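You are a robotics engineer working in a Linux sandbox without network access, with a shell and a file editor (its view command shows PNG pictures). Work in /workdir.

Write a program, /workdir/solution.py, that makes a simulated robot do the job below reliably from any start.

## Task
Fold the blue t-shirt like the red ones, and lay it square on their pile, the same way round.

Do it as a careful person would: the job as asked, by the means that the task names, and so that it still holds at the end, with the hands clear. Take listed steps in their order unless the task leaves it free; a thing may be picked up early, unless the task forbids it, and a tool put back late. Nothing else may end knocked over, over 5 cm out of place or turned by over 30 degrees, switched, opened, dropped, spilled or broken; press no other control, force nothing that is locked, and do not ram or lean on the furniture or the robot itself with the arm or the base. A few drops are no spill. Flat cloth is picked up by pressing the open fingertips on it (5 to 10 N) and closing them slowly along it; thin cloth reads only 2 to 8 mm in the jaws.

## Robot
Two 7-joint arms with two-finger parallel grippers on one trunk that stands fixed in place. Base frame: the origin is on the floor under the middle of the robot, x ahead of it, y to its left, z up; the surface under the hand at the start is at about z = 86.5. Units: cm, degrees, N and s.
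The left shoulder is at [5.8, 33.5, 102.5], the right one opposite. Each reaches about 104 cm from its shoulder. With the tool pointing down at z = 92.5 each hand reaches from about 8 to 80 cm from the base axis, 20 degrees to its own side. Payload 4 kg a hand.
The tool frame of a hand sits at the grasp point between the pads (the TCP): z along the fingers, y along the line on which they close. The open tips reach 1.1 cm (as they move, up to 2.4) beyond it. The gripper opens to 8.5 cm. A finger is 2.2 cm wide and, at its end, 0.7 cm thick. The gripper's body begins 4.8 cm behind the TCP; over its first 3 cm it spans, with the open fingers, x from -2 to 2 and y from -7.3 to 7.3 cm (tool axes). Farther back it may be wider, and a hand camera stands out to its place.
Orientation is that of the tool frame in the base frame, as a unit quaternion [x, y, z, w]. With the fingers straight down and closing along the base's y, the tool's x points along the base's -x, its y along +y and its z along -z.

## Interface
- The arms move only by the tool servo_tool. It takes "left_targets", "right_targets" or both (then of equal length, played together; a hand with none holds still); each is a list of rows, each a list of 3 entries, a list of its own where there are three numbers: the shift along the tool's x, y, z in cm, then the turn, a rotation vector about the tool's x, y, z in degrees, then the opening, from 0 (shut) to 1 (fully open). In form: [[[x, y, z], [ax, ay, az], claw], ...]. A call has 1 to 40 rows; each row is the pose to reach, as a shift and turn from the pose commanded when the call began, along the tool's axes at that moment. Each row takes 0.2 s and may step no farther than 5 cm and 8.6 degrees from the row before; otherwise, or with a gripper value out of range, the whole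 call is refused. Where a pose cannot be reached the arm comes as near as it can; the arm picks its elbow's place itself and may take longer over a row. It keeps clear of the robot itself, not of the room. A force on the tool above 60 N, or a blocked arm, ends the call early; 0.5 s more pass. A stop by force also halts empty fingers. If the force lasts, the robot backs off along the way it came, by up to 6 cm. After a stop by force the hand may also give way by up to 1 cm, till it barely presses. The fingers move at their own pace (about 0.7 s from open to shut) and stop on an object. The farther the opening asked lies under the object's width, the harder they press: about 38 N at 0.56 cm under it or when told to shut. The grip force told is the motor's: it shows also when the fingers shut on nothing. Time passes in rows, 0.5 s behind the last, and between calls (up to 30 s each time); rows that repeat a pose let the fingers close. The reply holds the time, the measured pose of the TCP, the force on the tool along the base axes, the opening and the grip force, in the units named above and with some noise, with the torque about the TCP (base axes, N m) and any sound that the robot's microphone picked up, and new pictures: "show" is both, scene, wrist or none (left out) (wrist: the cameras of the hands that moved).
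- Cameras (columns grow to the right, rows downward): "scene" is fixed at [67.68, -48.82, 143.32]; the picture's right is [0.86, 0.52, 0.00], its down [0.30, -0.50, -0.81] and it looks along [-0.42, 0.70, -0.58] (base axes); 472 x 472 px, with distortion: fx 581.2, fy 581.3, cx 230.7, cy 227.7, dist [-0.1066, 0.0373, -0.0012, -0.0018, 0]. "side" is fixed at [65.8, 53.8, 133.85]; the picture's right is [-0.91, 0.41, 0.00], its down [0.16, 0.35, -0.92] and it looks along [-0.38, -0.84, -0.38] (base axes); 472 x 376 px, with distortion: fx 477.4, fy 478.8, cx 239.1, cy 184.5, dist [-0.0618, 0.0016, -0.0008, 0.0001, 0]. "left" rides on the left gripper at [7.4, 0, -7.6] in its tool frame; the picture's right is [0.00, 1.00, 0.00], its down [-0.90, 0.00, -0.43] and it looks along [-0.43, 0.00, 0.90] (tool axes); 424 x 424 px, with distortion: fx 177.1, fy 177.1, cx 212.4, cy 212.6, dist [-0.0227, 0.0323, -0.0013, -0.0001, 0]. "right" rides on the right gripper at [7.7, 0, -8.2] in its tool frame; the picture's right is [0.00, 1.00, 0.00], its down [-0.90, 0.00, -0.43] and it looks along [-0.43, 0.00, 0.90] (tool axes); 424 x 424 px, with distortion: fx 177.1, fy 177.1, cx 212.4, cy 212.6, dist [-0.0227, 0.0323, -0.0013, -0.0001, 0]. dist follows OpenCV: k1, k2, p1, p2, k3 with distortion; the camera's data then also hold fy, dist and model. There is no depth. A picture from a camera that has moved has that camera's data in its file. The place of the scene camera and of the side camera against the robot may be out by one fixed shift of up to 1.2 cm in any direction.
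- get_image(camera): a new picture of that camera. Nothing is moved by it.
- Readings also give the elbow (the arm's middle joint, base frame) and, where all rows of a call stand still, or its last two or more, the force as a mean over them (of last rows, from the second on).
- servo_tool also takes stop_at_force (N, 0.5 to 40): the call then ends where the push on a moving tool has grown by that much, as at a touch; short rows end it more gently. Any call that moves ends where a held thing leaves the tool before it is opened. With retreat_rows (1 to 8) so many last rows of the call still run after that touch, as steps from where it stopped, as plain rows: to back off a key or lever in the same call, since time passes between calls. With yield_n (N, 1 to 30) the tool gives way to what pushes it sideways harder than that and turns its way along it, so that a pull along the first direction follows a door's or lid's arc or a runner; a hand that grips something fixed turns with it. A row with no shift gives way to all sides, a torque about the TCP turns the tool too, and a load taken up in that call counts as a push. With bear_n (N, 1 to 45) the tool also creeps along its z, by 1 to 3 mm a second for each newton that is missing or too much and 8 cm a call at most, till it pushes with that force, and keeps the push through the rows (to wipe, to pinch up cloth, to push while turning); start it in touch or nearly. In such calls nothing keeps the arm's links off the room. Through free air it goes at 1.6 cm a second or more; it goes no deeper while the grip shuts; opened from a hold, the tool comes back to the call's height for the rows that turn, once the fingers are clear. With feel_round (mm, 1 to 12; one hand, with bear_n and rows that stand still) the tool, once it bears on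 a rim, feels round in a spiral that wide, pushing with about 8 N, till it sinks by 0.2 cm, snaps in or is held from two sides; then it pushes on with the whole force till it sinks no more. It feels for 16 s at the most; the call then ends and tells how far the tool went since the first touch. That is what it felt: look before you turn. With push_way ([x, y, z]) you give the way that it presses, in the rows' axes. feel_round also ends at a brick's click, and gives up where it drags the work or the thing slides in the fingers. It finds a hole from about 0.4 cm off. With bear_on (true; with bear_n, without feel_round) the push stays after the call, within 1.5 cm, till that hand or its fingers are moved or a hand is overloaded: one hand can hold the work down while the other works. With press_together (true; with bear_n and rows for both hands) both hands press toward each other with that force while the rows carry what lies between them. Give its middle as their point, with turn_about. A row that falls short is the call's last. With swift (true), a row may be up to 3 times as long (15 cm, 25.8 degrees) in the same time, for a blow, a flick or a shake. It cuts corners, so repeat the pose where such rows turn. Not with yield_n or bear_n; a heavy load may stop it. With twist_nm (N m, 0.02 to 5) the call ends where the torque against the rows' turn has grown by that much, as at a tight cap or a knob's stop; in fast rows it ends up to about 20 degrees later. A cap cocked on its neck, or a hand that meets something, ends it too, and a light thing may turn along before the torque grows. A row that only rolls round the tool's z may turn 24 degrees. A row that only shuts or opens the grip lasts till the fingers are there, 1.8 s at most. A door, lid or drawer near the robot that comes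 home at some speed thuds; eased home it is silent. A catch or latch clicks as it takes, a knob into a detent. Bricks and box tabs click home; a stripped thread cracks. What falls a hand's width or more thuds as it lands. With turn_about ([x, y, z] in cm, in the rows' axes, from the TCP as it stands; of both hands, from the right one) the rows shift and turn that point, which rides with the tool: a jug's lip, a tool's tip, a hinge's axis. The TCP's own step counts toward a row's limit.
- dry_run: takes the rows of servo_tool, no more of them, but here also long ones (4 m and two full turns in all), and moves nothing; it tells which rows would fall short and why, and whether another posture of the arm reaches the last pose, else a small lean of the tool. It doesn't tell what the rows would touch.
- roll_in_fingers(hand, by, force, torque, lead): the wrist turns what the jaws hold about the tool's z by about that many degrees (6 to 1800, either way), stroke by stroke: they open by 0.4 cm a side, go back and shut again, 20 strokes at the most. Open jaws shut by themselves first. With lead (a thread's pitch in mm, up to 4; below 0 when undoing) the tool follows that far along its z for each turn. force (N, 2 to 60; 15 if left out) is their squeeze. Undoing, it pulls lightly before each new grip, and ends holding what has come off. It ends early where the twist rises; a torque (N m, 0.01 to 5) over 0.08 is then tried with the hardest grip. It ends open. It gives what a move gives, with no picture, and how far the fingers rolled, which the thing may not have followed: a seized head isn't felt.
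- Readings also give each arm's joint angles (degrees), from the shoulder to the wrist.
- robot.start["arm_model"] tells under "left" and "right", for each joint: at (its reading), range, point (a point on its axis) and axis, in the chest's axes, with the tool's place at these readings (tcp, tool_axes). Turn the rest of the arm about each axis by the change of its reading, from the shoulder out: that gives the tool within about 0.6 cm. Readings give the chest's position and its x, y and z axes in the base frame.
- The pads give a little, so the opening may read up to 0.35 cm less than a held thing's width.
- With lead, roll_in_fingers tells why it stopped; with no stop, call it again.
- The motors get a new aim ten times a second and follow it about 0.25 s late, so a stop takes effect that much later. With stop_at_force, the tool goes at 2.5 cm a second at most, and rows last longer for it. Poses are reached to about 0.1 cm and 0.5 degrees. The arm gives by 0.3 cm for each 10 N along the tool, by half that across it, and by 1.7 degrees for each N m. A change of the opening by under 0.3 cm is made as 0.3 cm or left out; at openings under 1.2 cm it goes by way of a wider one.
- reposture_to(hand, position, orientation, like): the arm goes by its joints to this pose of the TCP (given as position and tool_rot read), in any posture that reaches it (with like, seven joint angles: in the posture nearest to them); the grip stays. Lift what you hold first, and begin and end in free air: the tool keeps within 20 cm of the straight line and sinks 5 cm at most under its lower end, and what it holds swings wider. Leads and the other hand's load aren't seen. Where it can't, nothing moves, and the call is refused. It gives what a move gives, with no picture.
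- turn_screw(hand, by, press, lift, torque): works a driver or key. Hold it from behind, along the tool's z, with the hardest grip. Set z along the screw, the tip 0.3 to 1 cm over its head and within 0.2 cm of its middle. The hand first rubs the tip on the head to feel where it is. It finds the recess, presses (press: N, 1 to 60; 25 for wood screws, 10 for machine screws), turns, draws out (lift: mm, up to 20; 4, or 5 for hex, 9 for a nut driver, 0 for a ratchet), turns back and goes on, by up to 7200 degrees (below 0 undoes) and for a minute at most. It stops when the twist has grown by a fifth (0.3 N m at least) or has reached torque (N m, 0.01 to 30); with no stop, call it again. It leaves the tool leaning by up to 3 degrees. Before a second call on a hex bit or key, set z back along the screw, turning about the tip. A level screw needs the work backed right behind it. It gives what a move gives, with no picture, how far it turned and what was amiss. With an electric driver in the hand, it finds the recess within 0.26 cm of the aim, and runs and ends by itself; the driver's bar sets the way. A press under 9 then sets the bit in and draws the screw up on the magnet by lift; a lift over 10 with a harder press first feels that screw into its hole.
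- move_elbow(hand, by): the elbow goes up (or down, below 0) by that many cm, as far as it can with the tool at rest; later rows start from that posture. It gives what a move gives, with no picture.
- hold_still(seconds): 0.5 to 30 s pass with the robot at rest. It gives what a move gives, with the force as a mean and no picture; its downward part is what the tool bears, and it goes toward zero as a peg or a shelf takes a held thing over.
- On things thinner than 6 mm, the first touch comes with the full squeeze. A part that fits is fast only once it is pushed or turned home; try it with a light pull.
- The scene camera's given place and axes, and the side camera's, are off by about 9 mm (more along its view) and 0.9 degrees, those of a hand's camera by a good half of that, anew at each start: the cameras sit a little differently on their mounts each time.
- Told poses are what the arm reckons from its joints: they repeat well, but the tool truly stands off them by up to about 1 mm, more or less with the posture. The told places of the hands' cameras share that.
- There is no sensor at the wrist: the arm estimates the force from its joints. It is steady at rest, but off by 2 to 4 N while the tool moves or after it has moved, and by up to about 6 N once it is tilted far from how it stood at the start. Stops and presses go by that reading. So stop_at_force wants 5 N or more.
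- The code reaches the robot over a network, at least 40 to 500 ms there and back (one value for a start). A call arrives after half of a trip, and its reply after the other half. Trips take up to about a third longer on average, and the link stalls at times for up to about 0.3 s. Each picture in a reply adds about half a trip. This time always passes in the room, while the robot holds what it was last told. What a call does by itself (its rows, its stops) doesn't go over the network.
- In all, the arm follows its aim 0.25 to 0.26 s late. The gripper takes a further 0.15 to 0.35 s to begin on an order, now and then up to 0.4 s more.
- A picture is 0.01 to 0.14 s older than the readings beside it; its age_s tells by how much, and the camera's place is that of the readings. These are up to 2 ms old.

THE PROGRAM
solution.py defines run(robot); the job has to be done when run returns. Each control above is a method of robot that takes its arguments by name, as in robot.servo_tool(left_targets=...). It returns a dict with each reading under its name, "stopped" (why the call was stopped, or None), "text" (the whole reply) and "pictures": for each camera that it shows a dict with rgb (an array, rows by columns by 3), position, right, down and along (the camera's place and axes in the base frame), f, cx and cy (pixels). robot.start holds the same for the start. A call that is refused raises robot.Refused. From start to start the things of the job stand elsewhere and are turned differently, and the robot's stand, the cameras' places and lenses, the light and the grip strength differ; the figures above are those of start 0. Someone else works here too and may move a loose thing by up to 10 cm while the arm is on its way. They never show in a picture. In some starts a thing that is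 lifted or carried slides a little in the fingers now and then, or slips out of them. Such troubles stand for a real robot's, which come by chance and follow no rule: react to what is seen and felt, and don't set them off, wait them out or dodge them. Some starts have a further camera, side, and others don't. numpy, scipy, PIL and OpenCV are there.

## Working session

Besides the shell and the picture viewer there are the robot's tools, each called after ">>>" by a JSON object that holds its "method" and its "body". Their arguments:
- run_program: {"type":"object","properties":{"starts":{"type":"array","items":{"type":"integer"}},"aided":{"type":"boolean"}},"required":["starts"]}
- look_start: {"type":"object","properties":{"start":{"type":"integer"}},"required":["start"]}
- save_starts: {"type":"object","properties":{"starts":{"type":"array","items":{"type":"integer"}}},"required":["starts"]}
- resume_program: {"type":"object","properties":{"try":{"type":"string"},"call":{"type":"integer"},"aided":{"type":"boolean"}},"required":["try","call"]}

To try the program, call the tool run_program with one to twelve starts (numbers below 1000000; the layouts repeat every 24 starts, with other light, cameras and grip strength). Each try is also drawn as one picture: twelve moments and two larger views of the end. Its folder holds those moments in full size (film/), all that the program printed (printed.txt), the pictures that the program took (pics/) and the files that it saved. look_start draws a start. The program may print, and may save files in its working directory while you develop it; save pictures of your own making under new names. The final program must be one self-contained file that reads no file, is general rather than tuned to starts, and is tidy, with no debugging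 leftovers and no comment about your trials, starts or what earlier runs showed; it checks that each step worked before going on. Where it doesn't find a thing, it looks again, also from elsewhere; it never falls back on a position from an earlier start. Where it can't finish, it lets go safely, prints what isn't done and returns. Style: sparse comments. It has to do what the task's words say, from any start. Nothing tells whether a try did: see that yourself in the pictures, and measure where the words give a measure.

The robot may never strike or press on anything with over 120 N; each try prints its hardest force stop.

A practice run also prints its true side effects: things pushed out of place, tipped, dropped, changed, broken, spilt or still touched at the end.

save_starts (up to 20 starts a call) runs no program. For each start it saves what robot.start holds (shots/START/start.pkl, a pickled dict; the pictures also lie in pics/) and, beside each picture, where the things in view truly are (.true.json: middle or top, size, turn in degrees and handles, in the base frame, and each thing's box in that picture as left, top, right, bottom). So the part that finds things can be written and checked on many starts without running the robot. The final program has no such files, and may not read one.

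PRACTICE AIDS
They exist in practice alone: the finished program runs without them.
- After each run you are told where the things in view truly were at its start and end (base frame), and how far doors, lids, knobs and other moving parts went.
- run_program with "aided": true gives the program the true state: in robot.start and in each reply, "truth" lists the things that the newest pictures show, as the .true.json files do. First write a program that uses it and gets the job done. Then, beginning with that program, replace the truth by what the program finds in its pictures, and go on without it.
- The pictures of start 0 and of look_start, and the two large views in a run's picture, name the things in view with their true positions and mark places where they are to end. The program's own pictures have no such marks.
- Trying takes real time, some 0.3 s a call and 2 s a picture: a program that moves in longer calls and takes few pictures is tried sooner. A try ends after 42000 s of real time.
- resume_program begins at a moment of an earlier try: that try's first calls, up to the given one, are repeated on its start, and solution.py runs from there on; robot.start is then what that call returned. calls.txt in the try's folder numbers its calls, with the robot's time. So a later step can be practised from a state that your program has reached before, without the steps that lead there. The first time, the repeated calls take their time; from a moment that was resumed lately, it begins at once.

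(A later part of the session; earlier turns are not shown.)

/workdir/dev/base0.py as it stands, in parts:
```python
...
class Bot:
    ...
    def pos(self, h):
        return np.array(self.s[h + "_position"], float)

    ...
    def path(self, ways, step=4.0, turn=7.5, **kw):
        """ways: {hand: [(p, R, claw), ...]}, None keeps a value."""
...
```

View /workdir/tmp/a.png

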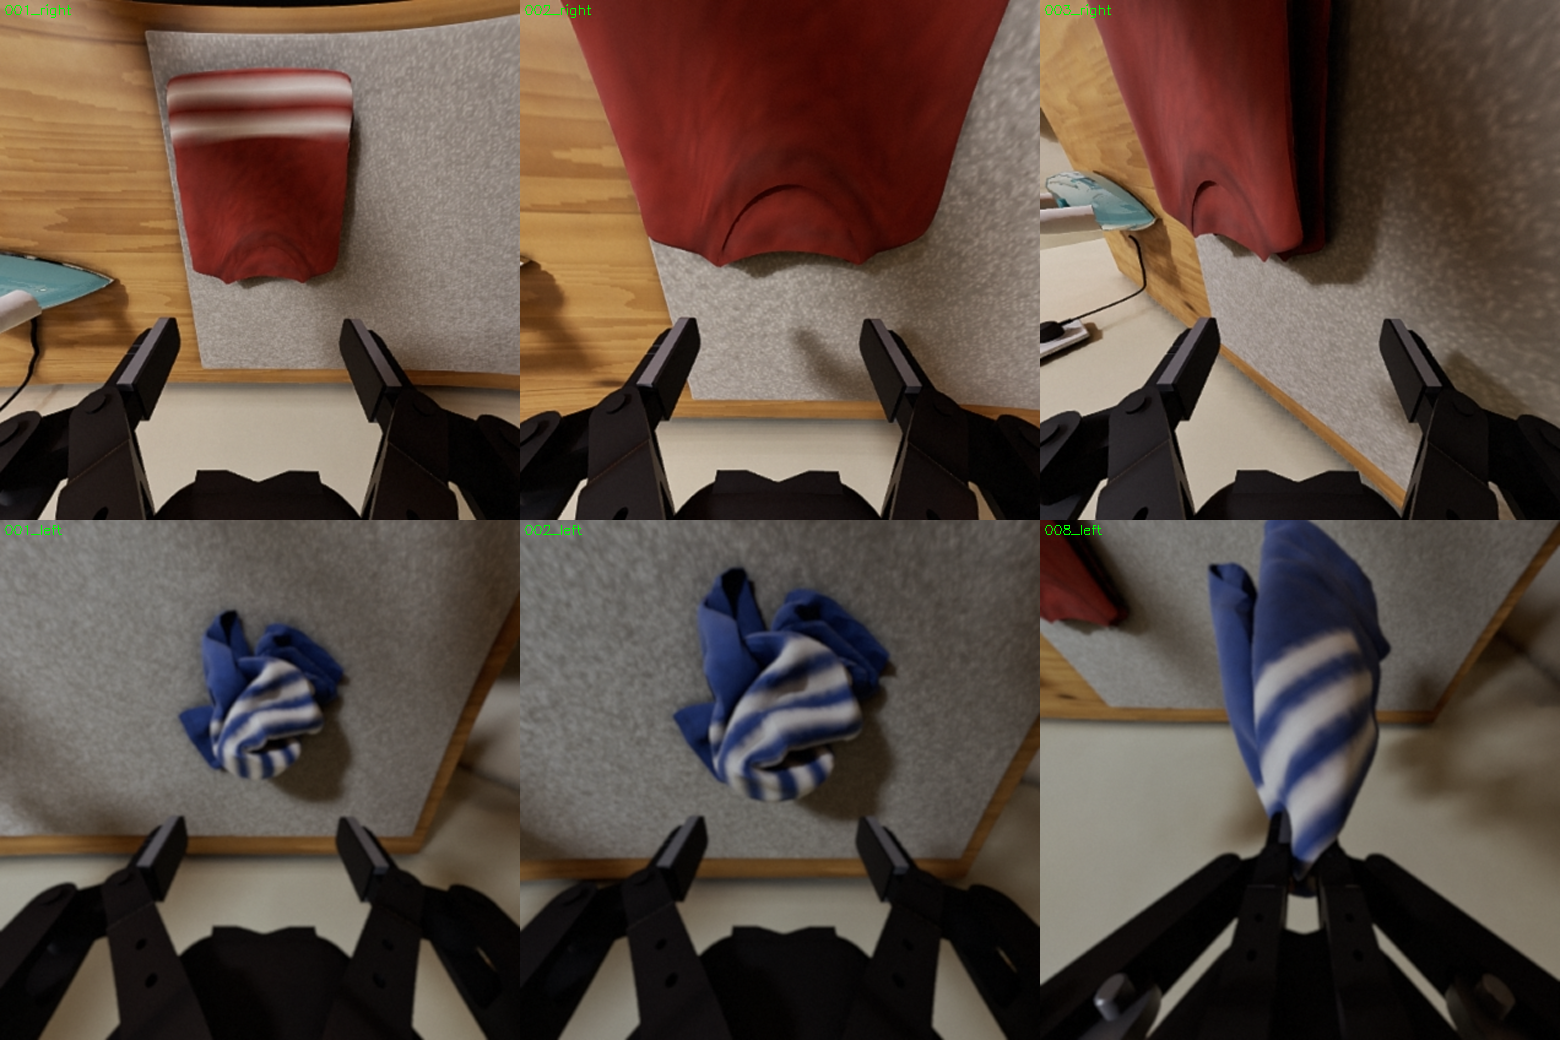

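```bash
cd /workdir; cat > dev/vis0.py <<'E'
import numpy as np, cv2, json, pickle
def load(path):
    d=json.load(open(path+'.json')); d={k:(np.array(v) if isinstance(v,list) else v) for k,v in d.items()}
    d['rgb']=cv2.imread(path+'.png')[:,:,::-1].copy(); return d
def project(pic,P):
    d=np.asarray(P,float)-pic['position']
    z=d@pic['along']; zz=np.maximum(z,1e-3)
    x=d@pic['right']/zz; y=d@pic['down']/zz
    k1,k2,p1,p2,k3=pic.get('dist',np.zeros(5))
    r2=np.minimum(x*x+y*y,9); g=1+r2*(k1+r2*(k2+r2*k3))
    u=pic['cx']+pic['f']*(x*g+2*p1*x*y+p2*(r2+2*x*x)); v=pic['cy']+pic.get('fy',pic['f'])*(y*g+p1*(r2+2*y*y)+2*p2*x*y)
    return np.where(z>0,u,-1e4),np.where(z>0,v,-1e4)
def ortho(pic,x0,x1,y0,y1,z,res):
    X,Y=np.meshgrid(np.arange(x1,x0,-res),np.arange(y1,y0,-res),indexing='ij')
    u,v=project(pic,np.stack([X,Y,np.full_like(X,z)],-1))
    return cv2.remap(pic['rgb'],u.astype(np.float32),v.astype(np.float32),cv2.INTER_LINEAR)
def grid(im,x1,y1,res,step=10):
    im=im.copy()
    for x in range(-100,200,step):
        r=int(round((x1-x)/res))
        if 0<=r<im.shape[0]: cv2.line(im,(0,r),(8,r),(0,255,0),1); cv2.putText(im,str(x),(9,r+4),0,0.35,(0,255,0),1)
        for y in range(-200,200,step):
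            c=int(round((y1-y)/res))
            if 0<=r<im.shape[0] and 0<=c<im.shape[1]: im[max(r-1,0):r+1,max(c-1,0):c+1]=(0,255,0)
    for y in range(-200,200,step):
        c=int(round((y1-y)/res))
        if 0<=c<im.shape[1]: cv2.putText(im,str(y),(c-8,10),0,0.35,(0,255,0),1)
    return im
E
cat > tmp/o.py <<'E'
import sys; sys.path.insert(0,'dev')
from vis0 import *
rows=[]
for s in (3,10,7):
    d=pickle.load(open(f'shots/{s}/start.pkl','rb'))
    y1=70 if s!=10 else 120
    rows.append(np.hstack([grid(ortho(d['pictures'][c],0,100,y1-160,y1,86.5,0.25),100,y1,0.25) for c in ('left','right')]))
cv2.imwrite('tmp/a.png',np.vstack(rows)[:,:,::-1])
E
python3 tmp/o.py
```

```text
(no output)
```

View /workdir/tmp/a.png

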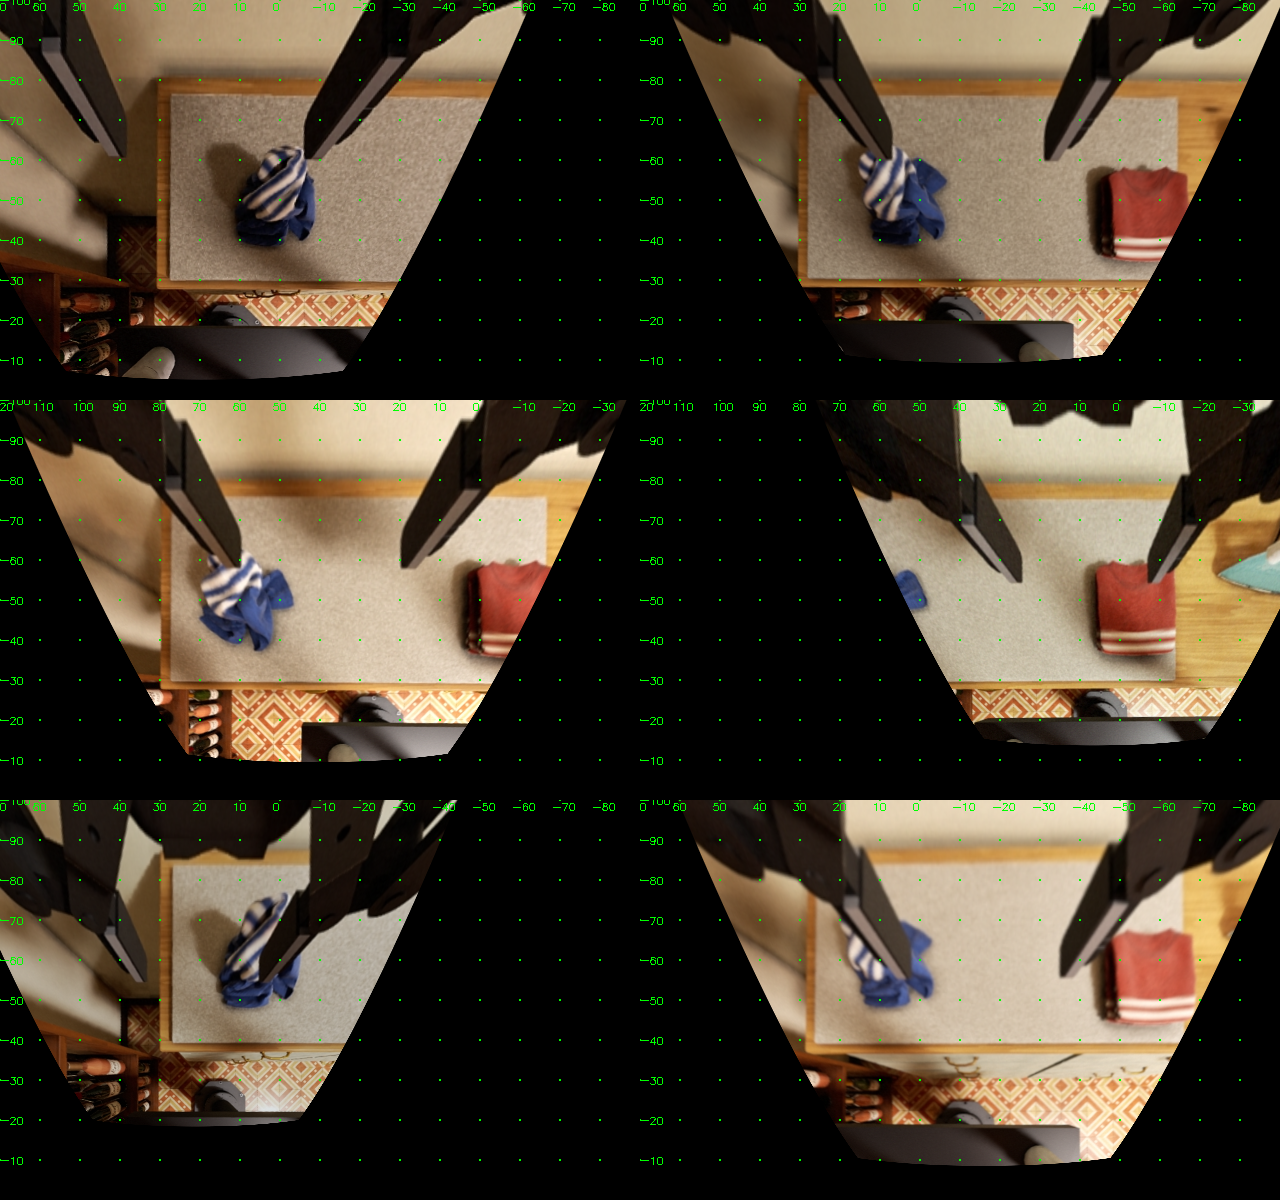

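```bash
cd /workdir/dev && cat > kin.py <<'E'
import numpy as np, pickle
from scipy.spatial.transform import Rotation as Rot
class Arm:
    def __init__(s, m, chest):
        s.at=np.array(m['at']); s.rng=np.array(m['range']); s.pt=np.array(m['point'])+chest; s.ax=np.array(m['axis']); s.ax/=np.linalg.norm(s.ax,axis=1)[:,None]
        s.tcp=np.array(m['tcp'])+chest; s.R=np.array(m['tool_axes']).T
    def fk(s,q):
        R=np.eye(3); t=np.zeros(3); P=[];A=[]
        for i in range(7):
            p=R@s.pt[i]+t; a=R@s.ax[i]; P.append(p); A.append(a)
            Q=Rot.from_rotvec(a*np.radians(q[i]-s.at[i])).as_matrix()
            R=Q@R; t=Q@(t-p)+p
        return R@s.tcp+t, R@s.R, np.array(P), np.array(A)
    def ik(s,q,p,R,it=30):
        q=np.array(q,float)
        for _ in range(it):
            t,Q,P,A=s.fk(q)
            e=np.r_[p-t,20*Rot.from_matrix(R@Q.T).as_rotvec()]
            if np.linalg.norm(e)<0.02: break
            J=np.vstack([np.cross(A,t-P).T,20*A.T])
            for k in range(3):
                d=np.degrees(J.T@np.linalg.solve(J@J.T+0.5*np.eye(6),e))
                bad=((q+d<s.rng[:,0]+2)&(d<0))|((q+d>s.rng[:,1]-2)&(d>0))
                if not bad.any(): break
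                J[:,bad]=0
            d*=min(1,10/(np.abs(d).max()+1e-9)); q=np.clip(q+d,s.rng[:,0]+2,s.rng[:,1]-2)
        return q,np.linalg.norm(e)
class Refused(Exception): pass
class Fake:
    """kinematics only stand-in, to catch slips in the code before a slow try"""
    Refused=Refused
    def __init__(s,n,verbose=True):
        import json,glob
        s.start=pickle.load(open(f'/workdir/shots/{n}/start.pkl','rb'))
        T={}
        for f in glob.glob(f'/workdir/shots/{n}/pics/*.true.json'):
            for t in json.load(open(f))['things']: T[(t['name'],tuple(t['centre']))]=t
        s.start['truth']=list(T.values())
        s.s=dict(s.start); s.v=verbose
        s.arm={h:Arm(s.start['arm_model'][h],np.array(s.start['chest position'])) for h in('left','right')}
        s.q={h:s.arm[h].at.copy() for h in s.arm}; s.n=0
    def out(s):
        for h in s.arm:
            p,R,P,A=s.arm[h].fk(s.q[h]); s.s[h+'_position']=p.round(2).tolist(); s.s[h+'_tool_rot']=Rot.from_matrix(R).as_quat().tolist(); s.s[h+'_joint angles']=s.q[h].round(1).tolist(); s.s[h+'_elbow']=P[3].round(1).tolist()
        return dict(s.s)
    def gap(s):
        pts=[]
        for h in s.arm:
            p,R,P,A=s.arm[h].fk(s.q[h]); ch=[P[1],P[3],P[5],p-6*R[:,2]]
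            pts.append(np.vstack([np.linspace(a,b,10) for a,b in zip(ch,ch[1:])]))
        return np.linalg.norm(pts[0][:,None]-pts[1][None],axis=2).min()
    def servo_tool(s,show=None,swift=False,**kw):
        s.n+=1; k=3 if swift else 1; worst={}; g=99
        st={h:s.arm[h].fk(s.q[h])[:2] for h in s.arm}; n=0
        hs=[h for h in s.arm if kw.get(h+'_targets')]
        n=len(kw[hs[0]+'_targets']); assert 1<=n<=40 and all(len(kw[h+'_targets'])==n for h in hs)
        for i in range(n):
            for h in hs:
                rows=kw[h+'_targets']; r=rows[i]; pr=rows[i-1] if i else [[0,0,0],[0,0,0],0]
                d=np.linalg.norm(np.subtract(r[0],pr[0])); rv=(Rot.from_rotvec(pr[1],degrees=True).inv()*Rot.from_rotvec(r[1],degrees=True)).as_rotvec(degrees=True)
                a=np.linalg.norm(rv)
                if d>5*k or a>(24 if (np.linalg.norm(rv[:2])<0.05 and d<0.01) else 8.6*k) or not 0<=r[2]<=1: raise Refused(f'row {i} {d} {a}')
                p0,R0=st[h]
                s.q[h],e=s.arm[h].ik(s.q[h],p0+R0@r[0],R0@Rot.from_rotvec(r[1],degrees=True).as_matrix())
                worst[h]=max(worst.get(h,0),e)
                s.s[h+'_opening']=max(0.4,8.5*r[2])
            g=min(g,s.gap())
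        s.s['t']=round(s.s['t']+0.2*n+0.9,1)
        o=s.out()
        if s.v: print('   [%d] t%.1f n%d gap %.0f'%(s.n,s.s['t'],n,g),*[f"{h[0]} err {worst[h]:.1f} q{s.q[h].round().astype(int).tolist()} elb{np.round(s.s[h+'_elbow']).astype(int).tolist()}" for h in hs])
        return o
    def get_image(s,camera): return s.out()
    def dry_run(s,**kw): return s.out()
    def hold_still(s,seconds): s.s['t']+=seconds; return s.out()
    def reposture_to(s,hand,position,orientation,like=None):
        s.q[hand],e=s.arm[hand].ik(like if like is not None else s.q[hand],np.array(position),Rot.from_quat(orientation).as_matrix(),200)
        if s.v: print('   reposture',hand,round(e,2),s.q[hand].round())
        s.s['t']+=4
        return s.out()
E
cat > base1.py <<'E'
import time
import numpy as np
import cv2
from scipy.spatial.transform import Rotation as Rot

HANDS = ("left", "right")
SHOULDER = {"left": np.array([5.8, 33.5, 102.5]), "right": np.array([5.8, -33.5, 102.5])}
TOP = 86.5


def rot(axis, a):
    return Rot.from_euler(axis, a, degrees=True).as_matrix()


def wrap(a):
    return (a + 180.0) % 360.0 - 180.0


def heading(v):
    return np.degrees(np.arctan2(v[1], v[0]))


def unit(a):
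    return np.array([np.cos(np.radians(a)), np.sin(np.radians(a)), 0.0])


def tool(yaw=0.0, tilt=0.0, toward=0.0):
    """Fingers down with the camera at heading yaw, then tipped by tilt so that they point toward a heading."""
    return rot("z", toward) @ rot("y", -tilt) @ rot("z", yaw - toward) @ np.diag([1.0, -1.0, -1.0])


def reachable(h, p, R):
    w = p - 31.0 * R[:, 2] - SHOULDER[h]
    d = np.linalg.norm(w)
    if not 30.0 < d < 70.5:
        return False
    a = (42.1 ** 2 - 31.4 ** 2 + d * d) / (2 * d)
    up = np.array([0, 0, 1.0]) - w * w[2] / d ** 2
    elbow = w * a / d + up / np.linalg.norm(up) * np.sqrt(42.1 ** 2 - a * a)
    return (w - elbow) @ R[:, 2] / 31.4 > np.cos(np.radians(110))


def aim(h, p, yaw=None, least=0.0):
    p = np.asarray(p, float)
    az = heading(p - SHOULDER[h])
    for tilt in np.arange(least, 100, 2.0):
        R = tool(az if yaw is None else yaw, tilt, az)
        if reachable(h, p, R):
            break
    return R


def tip_reach(claw):
    return 5.7 * np.sqrt(1 - ((claw * 4.25 - 0.5) / 5.7) ** 2) - 3.2


class Bot:
    def __init__(self, robot):
        self.robot = robot
        self.s = dict(robot.start)
        self.claw = {h: 1.0 if self.s[h + "_opening"] > 7.9 else (0.0 if self.s[h + "_grip_force"] > 10 else self.s[h + "_opening"] / 8.5) for h in HANDS}
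        self.t0 = time.time()

    def pos(self, h):
        return np.array(self.s[h + "_position"], float)

    def rot(self, h):
        return Rot.from_quat(self.s[h + "_tool_rot"]).as_matrix()

    def take(self, r):
        self.s.update(r)
        return r

    def send(self, poses, show="none", **kw):
        n = len(next(iter(poses.values())))
        r = None
        for i in range(0, n, 40):
            args = {}
            for h, seq in poses.items():
                p0, R0 = self.pos(h), self.rot(h)
                args[h + "_targets"] = [[(R0.T @ (p - p0)).tolist(), Rot.from_matrix(R0.T @ R).as_rotvec(degrees=True).tolist(), float(c)] for p, R, c in seq[i:i + 40]]
                self.claw[h] = seq[i:i + 40][-1][2]
            r = self.take(self.robot.servo_tool(**args, show=show if i + 40 >= n else "none", **kw))
            if r["stopped"]:
                print("stopped:", r["stopped"])
                break
        return r

    def path(self, ways, step=4.8, turn=8.2, **kw):
        """ways: {hand: [(p, R, claw), ...]}, None keeps a value."""
        if kw.get("swift"):
            turn = 20.0
        cur = {h: (self.pos(h), self.rot(h), self.claw[h]) for h in ways}
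        out = {h: [] for h in ways}
        for k in range(len(next(iter(ways.values())))):
            nxt, n = {}, 1
            for h in ways:
                nxt[h] = tuple(c if w is None else w for c, w in zip(cur[h], ways[h][k]))
                d = np.linalg.norm(np.asarray(nxt[h][0]) - cur[h][0])
                a = np.degrees(Rot.from_matrix(cur[h][1].T @ nxt[h][1]).magnitude())
                n = max(n, int(np.ceil(d / step)), int(np.ceil(a / turn)))
            for h in ways:
                (p0, R0, c0), (p1, R1, c1) = cur[h], nxt[h]
                p1 = np.asarray(p1, float)
                v = Rot.from_matrix(R0.T @ R1).as_rotvec()
                for i in range(1, n + 1):
                    u = i / n
                    out[h].append((p0 + u * (p1 - p0), R0 @ Rot.from_rotvec(u * v).as_matrix(), c1))
                cur[h] = (p1, R1, c1)
        return self.send(out, **kw)

    def go(self, h, p=None, R=None, c=None, **kw):
        return self.path({h: [(p, R, c)]}, **kw)

    def image(self, cam):
        return self.take(self.robot.get_image(camera=cam))["pictures"][cam]

    def home(self, h, p):
        az = heading(p - SHOULDER[h])
        like = [-az if h == "left" else az, 10, 0, 75, 0, 95, 0]
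        self.take(self.robot.reposture_to(hand=h, position=list(map(float, p)), orientation=Rot.from_matrix(aim(h, p)).as_quat().tolist(), like=like))

    def pinch(self, hands, force=6.0, show="none"):
        ways = {h: [(None, None, self.claw[h] * u) for u in (1, 1, 1, 0.85, 0.7, 0.55, 0.4, 0.25, 0.1, 0, 0, 0)] for h in hands}
        return self.path(ways, bear_n=force, show=show)

    def blue(self):
        for th in self.s.get("truth", []) or []:
            if "blue" in th.get("name", ""):
                self.last = th
        return self.last

    def say(self, tag):
        s = self.s
        print(tag, "t", s["t"], "real %.0f" % (time.time() - self.t0), *[f"| {h[0]} {s[h + '_position']} F{s[h + '_wrist_force']} o{s[h + '_opening']} g{s[h + '_grip_force']} q{[round(a) for a in s[h + '_joint angles']]}" for h in HANDS], flush=True)
        for th in s.get("truth", []) or []:
            if isinstance(th, dict) and "blue" in th.get("name", ""):
                print("    ", {k: v for k, v in th.items() if k in ("own_corners", "neck", "lies_open", "top_z")})
E
cat > e2.py <<'E'

def V(*a):
    return np.array(a, float)


def run(robot):
    b = Bot(robot)
    c = V(*b.blue()["centre"])
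    var = {48.2: "A", 51.3: "B", 56.5: "C", 52.6: "D"}[c[0]]
    mx, my = {"A": (53, -8), "B": (53, -10), "C": (60, -12), "D": (53, 3)}[var]
    print("variant", var, time.strftime("%H:%M:%S"))
    b.home("left", V(42, 22, 118))
    b.home("right", V(42, -22, 118))
    b.say("home")
    S = V(*b.blue()["own_corners"][3])
    d = (c - S) * [1, 1, 0]
    d /= np.linalg.norm(d)
    g = S + 1.5 * d
    g[2] = TOP + tip_reach(0.55) + 0.4
    R = aim("right", g, heading(d) - 90)
    b.path({"right": [(g + [0, 0, 12], R, 0.55), (g + [0, 0, 2], R, 0.55), (g, R, 0.55)]}, show="wrist")
    b.say("at")
    b.pinch(["right"], show="wrist")
    b.say("pinched")
    top = V(mx - 3, my - 4, 149)
    Rt = aim("right", top, None, 60)
    lookp = V(mx - 12, my + 30, 112)
    Rl = tool(-70, 105, -70)
    Rl = tool(-45, 95, -45)
    b.path({"right": [(g + [0, 0, 20], None, 0), (top, Rt, 0)], "left": [(V(42, 22, 116), tool(-45, 35, -45), 1), (V(mx - 16, my + 13, 104), tool(-50, 85, -50), 1)]}, show="both")
    b.say("lifted")
    if var in "AD":
        b.path({"right": [(None, Rt @ rot("z", 80), 0)], "left": [(None, None, 1)]}, show="wrist")
        b.say("twist")
        b.path({"right": [(None, Rt, 0)], "left": [(None, None, 1)]}, show="wrist")
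        b.say("twist back")
    if var == "C":
        q = V(mx, my - 26, 92)
        b.path({"right": [(V(mx, my + 16, 140), aim("right", V(mx, my + 16, 140), None, 50), 0), (V(mx, my - 10, 105), aim("right", V(mx, my - 10, 105), 20), 0), (q, aim("right", q, 20), 0), (None, None, 1), (None, None, 1), (None, None, 1), (V(mx - 5, my - 15, 122), aim("right", V(mx - 5, my - 15, 122), 0), 1)],
                "left": [(V(35, 30, 115), tool(-20, 30, -20), 1), (V(42, 25, 118), tool(0), 1), (None, None, 1), (None, None, 1), (None, None, 1), (None, None, 1), (V(mx - 5, my + 15, 122), aim("left", V(mx - 5, my + 15, 122), 0), 1)]}, show="both")
        b.say("laid")
        return
    K = np.array(b.blue()["own_corners"])
    k = {"A": K[2], "B": K[np.argmin(K[:2, 2])], "D": K[2]}[var]
    Rg = tool(-50, 65, -50)
    t = k + [0, 0, 1.0]
    b.path({"left": [(t - 9 * Rg[:, 2], Rg, 1), (t, Rg, 1)]}, show="wrist")
    b.say("around")
    b.path({"left": [(None, None, 0)] * 5}, show="wrist")
    b.say("shut")
    L = np.linalg.norm(b.pos("left") - b.pos("right")) - 1.0
    print("length", L)
    pl, pr = V(mx - 5, my + L / 2, 136), V(mx - 5, my - L / 2, 136)
    ml, mr = V(mx - 8, my + L * 0.35, 122), V(mx - 3, my - L * 0.35, 142)
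    b.path({"left": [(ml, aim("left", ml, -30, 50), 0), (pl, aim("left", pl, 0, 45), 0)], "right": [(mr, aim("right", mr, 0, 50), 0), (pr, aim("right", pr, 0, 45), 0)]}, show="both")
    b.say("stretched")
    ways = {"left": [], "right": []}
    seq = [(mx + 16, 128, 45), (mx - 5, 102, 10), (mx - 19, 91, 0)] if var != "D" else [(mx - 20, 128, 30), (mx, 102, 20), (mx + 16, 91, 20)]
    for h, s in (("left", 1), ("right", -1)):
        for x, z, tl in seq:
            p = V(x, my + s * L / 2, z)
            ways[h].append((p, aim(h, p, 0, tl), 0))
        ways[h] += [(None, None, 0.7)] * 3
        ways[h].append((p + [0, s * 2, 10], None, 1))
        p = V(mx - 5, my + s * 15, 122)
        ways[h].append((p, aim(h, p, 0), 1))
    b.path(ways, show="both")
    b.say("laid")
    b.take(robot.hold_still(seconds=2))
    b.say("rest")
    b.take(robot.hold_still(seconds=2))
    b.say("rest")
E
cat base1.py e2.py > ../solution.py; cat > fk.py <<'E'
import sys; sys.path[:0]=['/workdir','/workdir/dev']
import solution, kin, builtins
for n in sys.argv[1:]:
    print('==',n)
    solution.Bot.say=lambda s,t: print(t)
    solution.run(kin.Fake(int(n)))
E
python3 fk.py 3 8; python3 - <<'E'
import sys; sys.path[:0]=['/workdir','/workdir/dev']
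from vis0 import *
rows=[]
for s in (9,8,23):
    d=pickle.load(open(f'/workdir/shots/{s}/start.pkl','rb'))
    rows.append(grid(ortho(d['pictures']['right'],15,95,-80,60,86.5,0.35),95,60,0.35))
cv2.imwrite('/workdir/tmp/a.png',np.hstack(rows)[:,:,::-1])
E
```

```text
== 3
variant A 13:57:58
   reposture left 0.0 [17.  9.  0. 72. -0. 99.  1.]
   reposture right 0.0 [17.  9.  0. 72. -0. 99.  1.]
home
   [1] t10.9 n10 gap 29 r err 0.0 q[29, 40, -4, 78, 3, 62, -4] elb[30, -21, 135]
at
   [2] t14.2 n12 gap 29 r err 0.0 q[29, 40, -4, 78, 3, 62, -4] elb[30, -21, 135]
pinched
   [3] t18.1 n15 gap 29 l err 7.3 q[-119, -43, -87, 143, -103, 114, 138] elb[19, 7, 133] r err 0.0 q[22, -3, -2, 54, -2, 69, 1] elb[4, -34, 144]
lifted
   [4] t21.0 n10 gap 39 l err 0.0 q[-119, -43, -87, 143, -103, 114, 138] elb[19, 7, 133] r err 0.0 q[19, -3, -5, 54, -2, 69, -78] elb[4, -34, 144]
twist
   [5] t23.9 n10 gap 39 l err 0.0 q[-119, -43, -87, 143, -103, 114, 138] elb[19, 7, 133] r err 0.0 q[22, -3, -2, 54, -2, 69, 1] elb[4, -34, 144]
twist back
   [6] t26.0 n6 gap 37 l err 6.7 q[-137, -65, -112, 143, -114, 114, 153] elb[33, 6, 120]
around
   [7] t27.9 n5 gap 40 l err 0.0 q[-137, -65, -112, 143, -114, 114, 153] elb[33, 6, 120]
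shut
length 63.886561012277426
   [8] t31.2 n12 gap 36 l err 0.4 q[-108, -34, -38, 73, -71, 106, 33] elb[13, 10, 137] r err 0.0 q[9, -11, 13, 74, 6, 72, 5] elb[-2, -35, 144]
stretched
   [9] t37.9 n29 gap 30 l err 0.0 q[-124, -33, -107, 43, -40, 115, -8] elb[18, 13, 137] r err 0.0 q[19, 17, 10, 54, -3, 107, -11] elb[18, -29, 143]
laid
rest
rest
== 8
variant C 13:57:58
   reposture left 0.0 [17.  9.  0. 72. -0. 99.  1.]
   reposture right 0.0 [17.  9.  0. 72. -0. 99.  1.]
home
   [1] t10.9 n10 gap 33 r err 0.0 q[26, 45, 0, 69, 0, 67, -14] elb[33, -20, 132]
at
   [2] t14.2 n12 gap 34 r err 0.0 q[26, 45, 0, 69, 0, 67, -14] elb[33, -20, 132]
pinched
   [3] t18.1 n15 gap 34 l err 3.8 q[34, 25, 23, 143, -135, 76, 162] elb[21, 23, 140] r err 0.0 q[19, 4, 1, 47, -1, 69, 1] elb[9, -33, 144]
lifted
   [4] t25.6 n33 gap 31 l err 0.0 q[-129, -36, -111, 38, -46, 106, -12] elb[21, 12, 136] r err 0.0 q[9, 26, 5, 41, -2, 109, -6] elb[24, -31, 140]
laid
```

View /workdir/tmp/a.png

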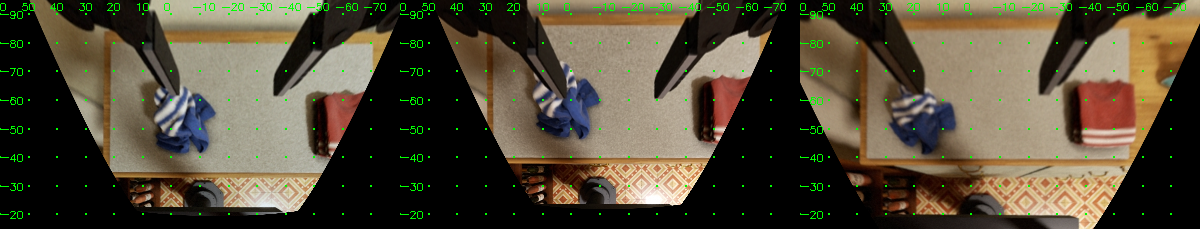

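```bash
cd /workdir/dev && python3 - <<'E'
s=open('e2.py').read()
s=s.replace('{"A": (53, -8), "B": (53, -10), "C": (60, -12), "D": (53, 3)}','{"A": (53, -8), "B": (57, -12), "C": (61, -8), "D": (61, 2)}')
s=s.replace('top = V(mx - 3, my - 4, 149)','top = V(mx - 5, my - 8, 149)')
s=s.replace('[(V(42, 22, 116), tool(-45, 35, -45), 1), (V(mx - 16, my + 13, 104), tool(-50, 85, -50), 1)]','[(V(42, 22, 120), tool(-45, 30, -45), 1), (V(mx - 10, my + 20, 127), tool(-78, 72, -78), 1)]')
s=s.replace('Rg = tool(-50, 65, -50)','if not robot.__class__.__name__ != "Fake":\n        k = top - [0, 0, 50]\n    Rg = tool(-75, 72, -75)')
s=s.replace('[(t - 9 * Rg[:, 2], Rg, 1), (t, Rg, 1)]','[(t - 16 * Rg[:, 2], Rg, 1), (t, Rg, 1)]')
s=s.replace('(V(35, 30, 115), tool(-20, 30, -20), 1), (V(42, 25, 118), tool(0), 1)','(V(42, 32, 125), tool(-40, 30, -40), 1), (V(42, 25, 118), tool(0), 1)')
s=s.replace('(mx + 16, 128, 45)','(mx + 14, 128, 45)').replace('(mx + 16, 91, 20)','(mx + 14, 91, 20)')
open('e2.py','w').write(s)
E
cat base1.py e2.py > ../solution.py; python3 fk.py 3 9 8 23 | grep '\['
```

```text
   reposture left 0.0 [17.  9.  0. 72. -0. 99.  1.]
   reposture right 0.0 [17.  9.  0. 72. -0. 99.  1.]
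   [1] t10.9 n10 gap 29 r err 0.0 q[29, 40, -4, 78, 3, 62, -4] elb[30, -21, 135]
   [2] t14.2 n12 gap 29 r err 0.0 q[29, 40, -4, 78, 3, 62, -4] elb[30, -21, 135]
   [3] t17.9 n14 gap 29 l err 0.0 q[12, 1, 27, 104, -72, 89, 105] elb[7, 33, 144] r err 0.0 q[21, -8, 0, 57, -1, 70, 1] elb[1, -36, 144]
   [4] t20.8 n10 gap 42 l err 0.0 q[12, 1, 27, 104, -72, 89, 105] elb[7, 33, 144] r err 0.0 q[12, -7, -6, 57, -4, 70, -77] elb[1, -35, 144]
   [5] t23.7 n10 gap 42 l err 0.0 q[12, 1, 27, 104, -72, 89, 105] elb[7, 33, 144] r err 0.0 q[21, -8, 0, 57, -1, 70, 1] elb[1, -36, 144]
   [6] t26.6 n10 gap 43 l err 0.0 q[38, 35, 10, 115, -123, 57, 150] elb[26, 18, 137]
   [7] t28.5 n5 gap 43 l err 0.0 q[38, 35, 10, 115, -123, 57, 150] elb[26, 18, 137]
   [8] t31.6 n11 gap 41 l err 0.0 q[7, -7, -11, 71, -4, 71, -19] elb[1, 34, 144] r err 0.0 q[13, -11, 8, 75, 3, 72, -4] elb[-2, -35, 144]
   [9] t38.1 n28 gap 30 l err 0.0 q[24, 25, -15, 44, 7, 106, -36] elb[22, 26, 141] r err 0.0 q[18, 17, 8, 54, -3, 107, -11] elb[18, -30, 143]
   reposture left 0.0 [17.  9.  0. 72. -0. 99.  1.]
   reposture right 0.0 [17.  9.  0. 72. -0. 99.  1.]
   [1] t10.7 n9 gap 36 r err 0.0 q[23, 37, -1, 83, 1, 60, -5] elb[30, -24, 136]
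   [2] t14.0 n12 gap 36 r err 0.0 q[23, 37, -1, 83, 1, 60, -5] elb[30, -24, 136]
   [3] t17.7 n14 gap 37 l err 0.0 q[12, 6, 21, 99, -75, 83, 103] elb[11, 33, 144] r err 0.0 q[18, -4, 2, 55, -1, 70, 1] elb[3, -34, 144]
   [4] t20.6 n10 gap 42 l err 0.0 q[37, 40, 6, 104, -121, 51, 145] elb[28, 17, 135]
   [5] t22.5 n5 gap 46 l err 0.0 q[37, 40, 6, 104, -121, 51, 145] elb[28, 17, 135]
   [6] t25.6 n11 gap 40 l err 0.0 q[35, 0, 12, 65, -1, 70, -24] elb[6, 33, 145] r err 0.0 q[9, -6, 11, 71, 2, 71, 3] elb[2, -34, 144]
   [7] t32.1 n28 gap 31 l err 0.0 q[39, 28, 14, 39, -8, 102, -29] elb[22, 21, 140] r err 0.0 q[13, 22, 11, 46, -5, 110, -4] elb[22, -30, 141]
   reposture left 0.0 [17.  9.  0. 72. -0. 99.  1.]
   reposture right 0.0 [17.  9.  0. 72. -0. 99.  1.]
   [1] t10.9 n10 gap 33 r err 0.0 q[26, 45, 0, 69, 0, 67, -14] elb[33, -20, 132]
   [2] t14.2 n12 gap 34 r err 0.0 q[26, 45, 0, 69, 0, 67, -14] elb[33, -20, 132]
   [3] t17.9 n14 gap 34 l err 0.0 q[6, 12, 22, 91, -76, 90, 104] elb[15, 33, 144] r err 0.0 q[19, 2, 2, 48, -1, 69, 1] elb[8, -33, 144]
   [4] t25.2 n32 gap 31 l err 0.0 q[27, 28, 0, 38, 0, 99, -27] elb[24, 24, 140] r err 0.0 q[12, 27, 3, 39, -2, 108, -10] elb[25, -29, 140]
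   reposture left 0.0 [17.  9.  0. 72. -0. 99.  1.]
   reposture right 0.0 [17.  9.  0. 72. -0. 99.  1.]
   [1] t11.3 n12 gap 16 r err 0.0 q[43, 48, 0, 61, 0, 71, -55] elb[29, -12, 130]
   [2] t14.6 n12 gap 16 r err 0.0 q[43, 48, 0, 61, 0, 71, -55] elb[29, -12, 130]
   [3] t18.3 n14 gap 16 l err 0.0 q[-4, 17, 29, 86, -76, 106, 108] elb[19, 34, 143] r err 0.0 q[28, 8, 0, 41, -1, 70, 1] elb[12, -31, 144]
   [4] t21.2 n10 gap 43 l err 0.0 q[-4, 17, 29, 86, -76, 106, 108] elb[19, 34, 143] r err 0.0 q[33, 8, 7, 42, -3, 70, -78] elb[11, -30, 144]
   [5] t24.1 n10 gap 43 l err 0.0 q[-4, 17, 29, 86, -76, 106, 108] elb[19, 34, 143] r err 0.0 q[28, 8, 0, 41, -1, 70, 1] elb[12, -31, 144]
   [6] t27.0 n10 gap 41 l err 0.0 q[24, 39, 15, 108, -107, 67, 143] elb[30, 23, 135]
   [7] t28.9 n5 gap 41 l err 0.0 q[24, 39, 15, 108, -107, 67, 143] elb[30, 23, 135]
   [8] t32.0 n11 gap 41 l err 0.0 q[16, 0, 9, 65, -1, 70, -7] elb[6, 34, 145] r err 0.0 q[19, 1, 8, 64, -1, 70, -12] elb[7, -33, 145]
   [9] t38.5 n28 gap 31 l err 0.0 q[21, 28, 10, 38, -5, 106, -15] elb[24, 26, 140] r err 0.0 q[25, 28, 9, 38, -5, 104, -19] elb[24, -25, 140]
```

```bash
cd /workdir/dev && sed -i 's/b.home("left", V(42, 22, 118))/b.home("left", V(42, max(22, c[1] + 20), 118))/; s/(V(42, 22, 120), tool(-45, 30, -45), 1)/(V(42, max(22, c[1] + 16), 120), tool(-45, 30, -45), 1)/' e2.py && cat base1.py e2.py > ../solution.py; python3 fk.py 23 | grep '\[' | head -5
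```

```text
   reposture left 0.0 [-7.  7.  0. 74. -0. 99.  1.]
   reposture right 0.0 [17.  9.  0. 72. -0. 99.  1.]
   [1] t11.3 n12 gap 30 r err 0.0 q[43, 48, 0, 61, 0, 71, -55] elb[29, -12, 130]
   [2] t14.6 n12 gap 30 r err 0.0 q[43, 48, 0, 61, 0, 71, -55] elb[29, -12, 130]
   [3] t18.9 n17 gap 29 l err 0.0 q[-17, 16, 11, 85, -72, 101, 106] elb[17, 37, 143] r err 0.0 q[28, 8, 0, 41, -1, 70, 1] elb[12, -31, 144]
```

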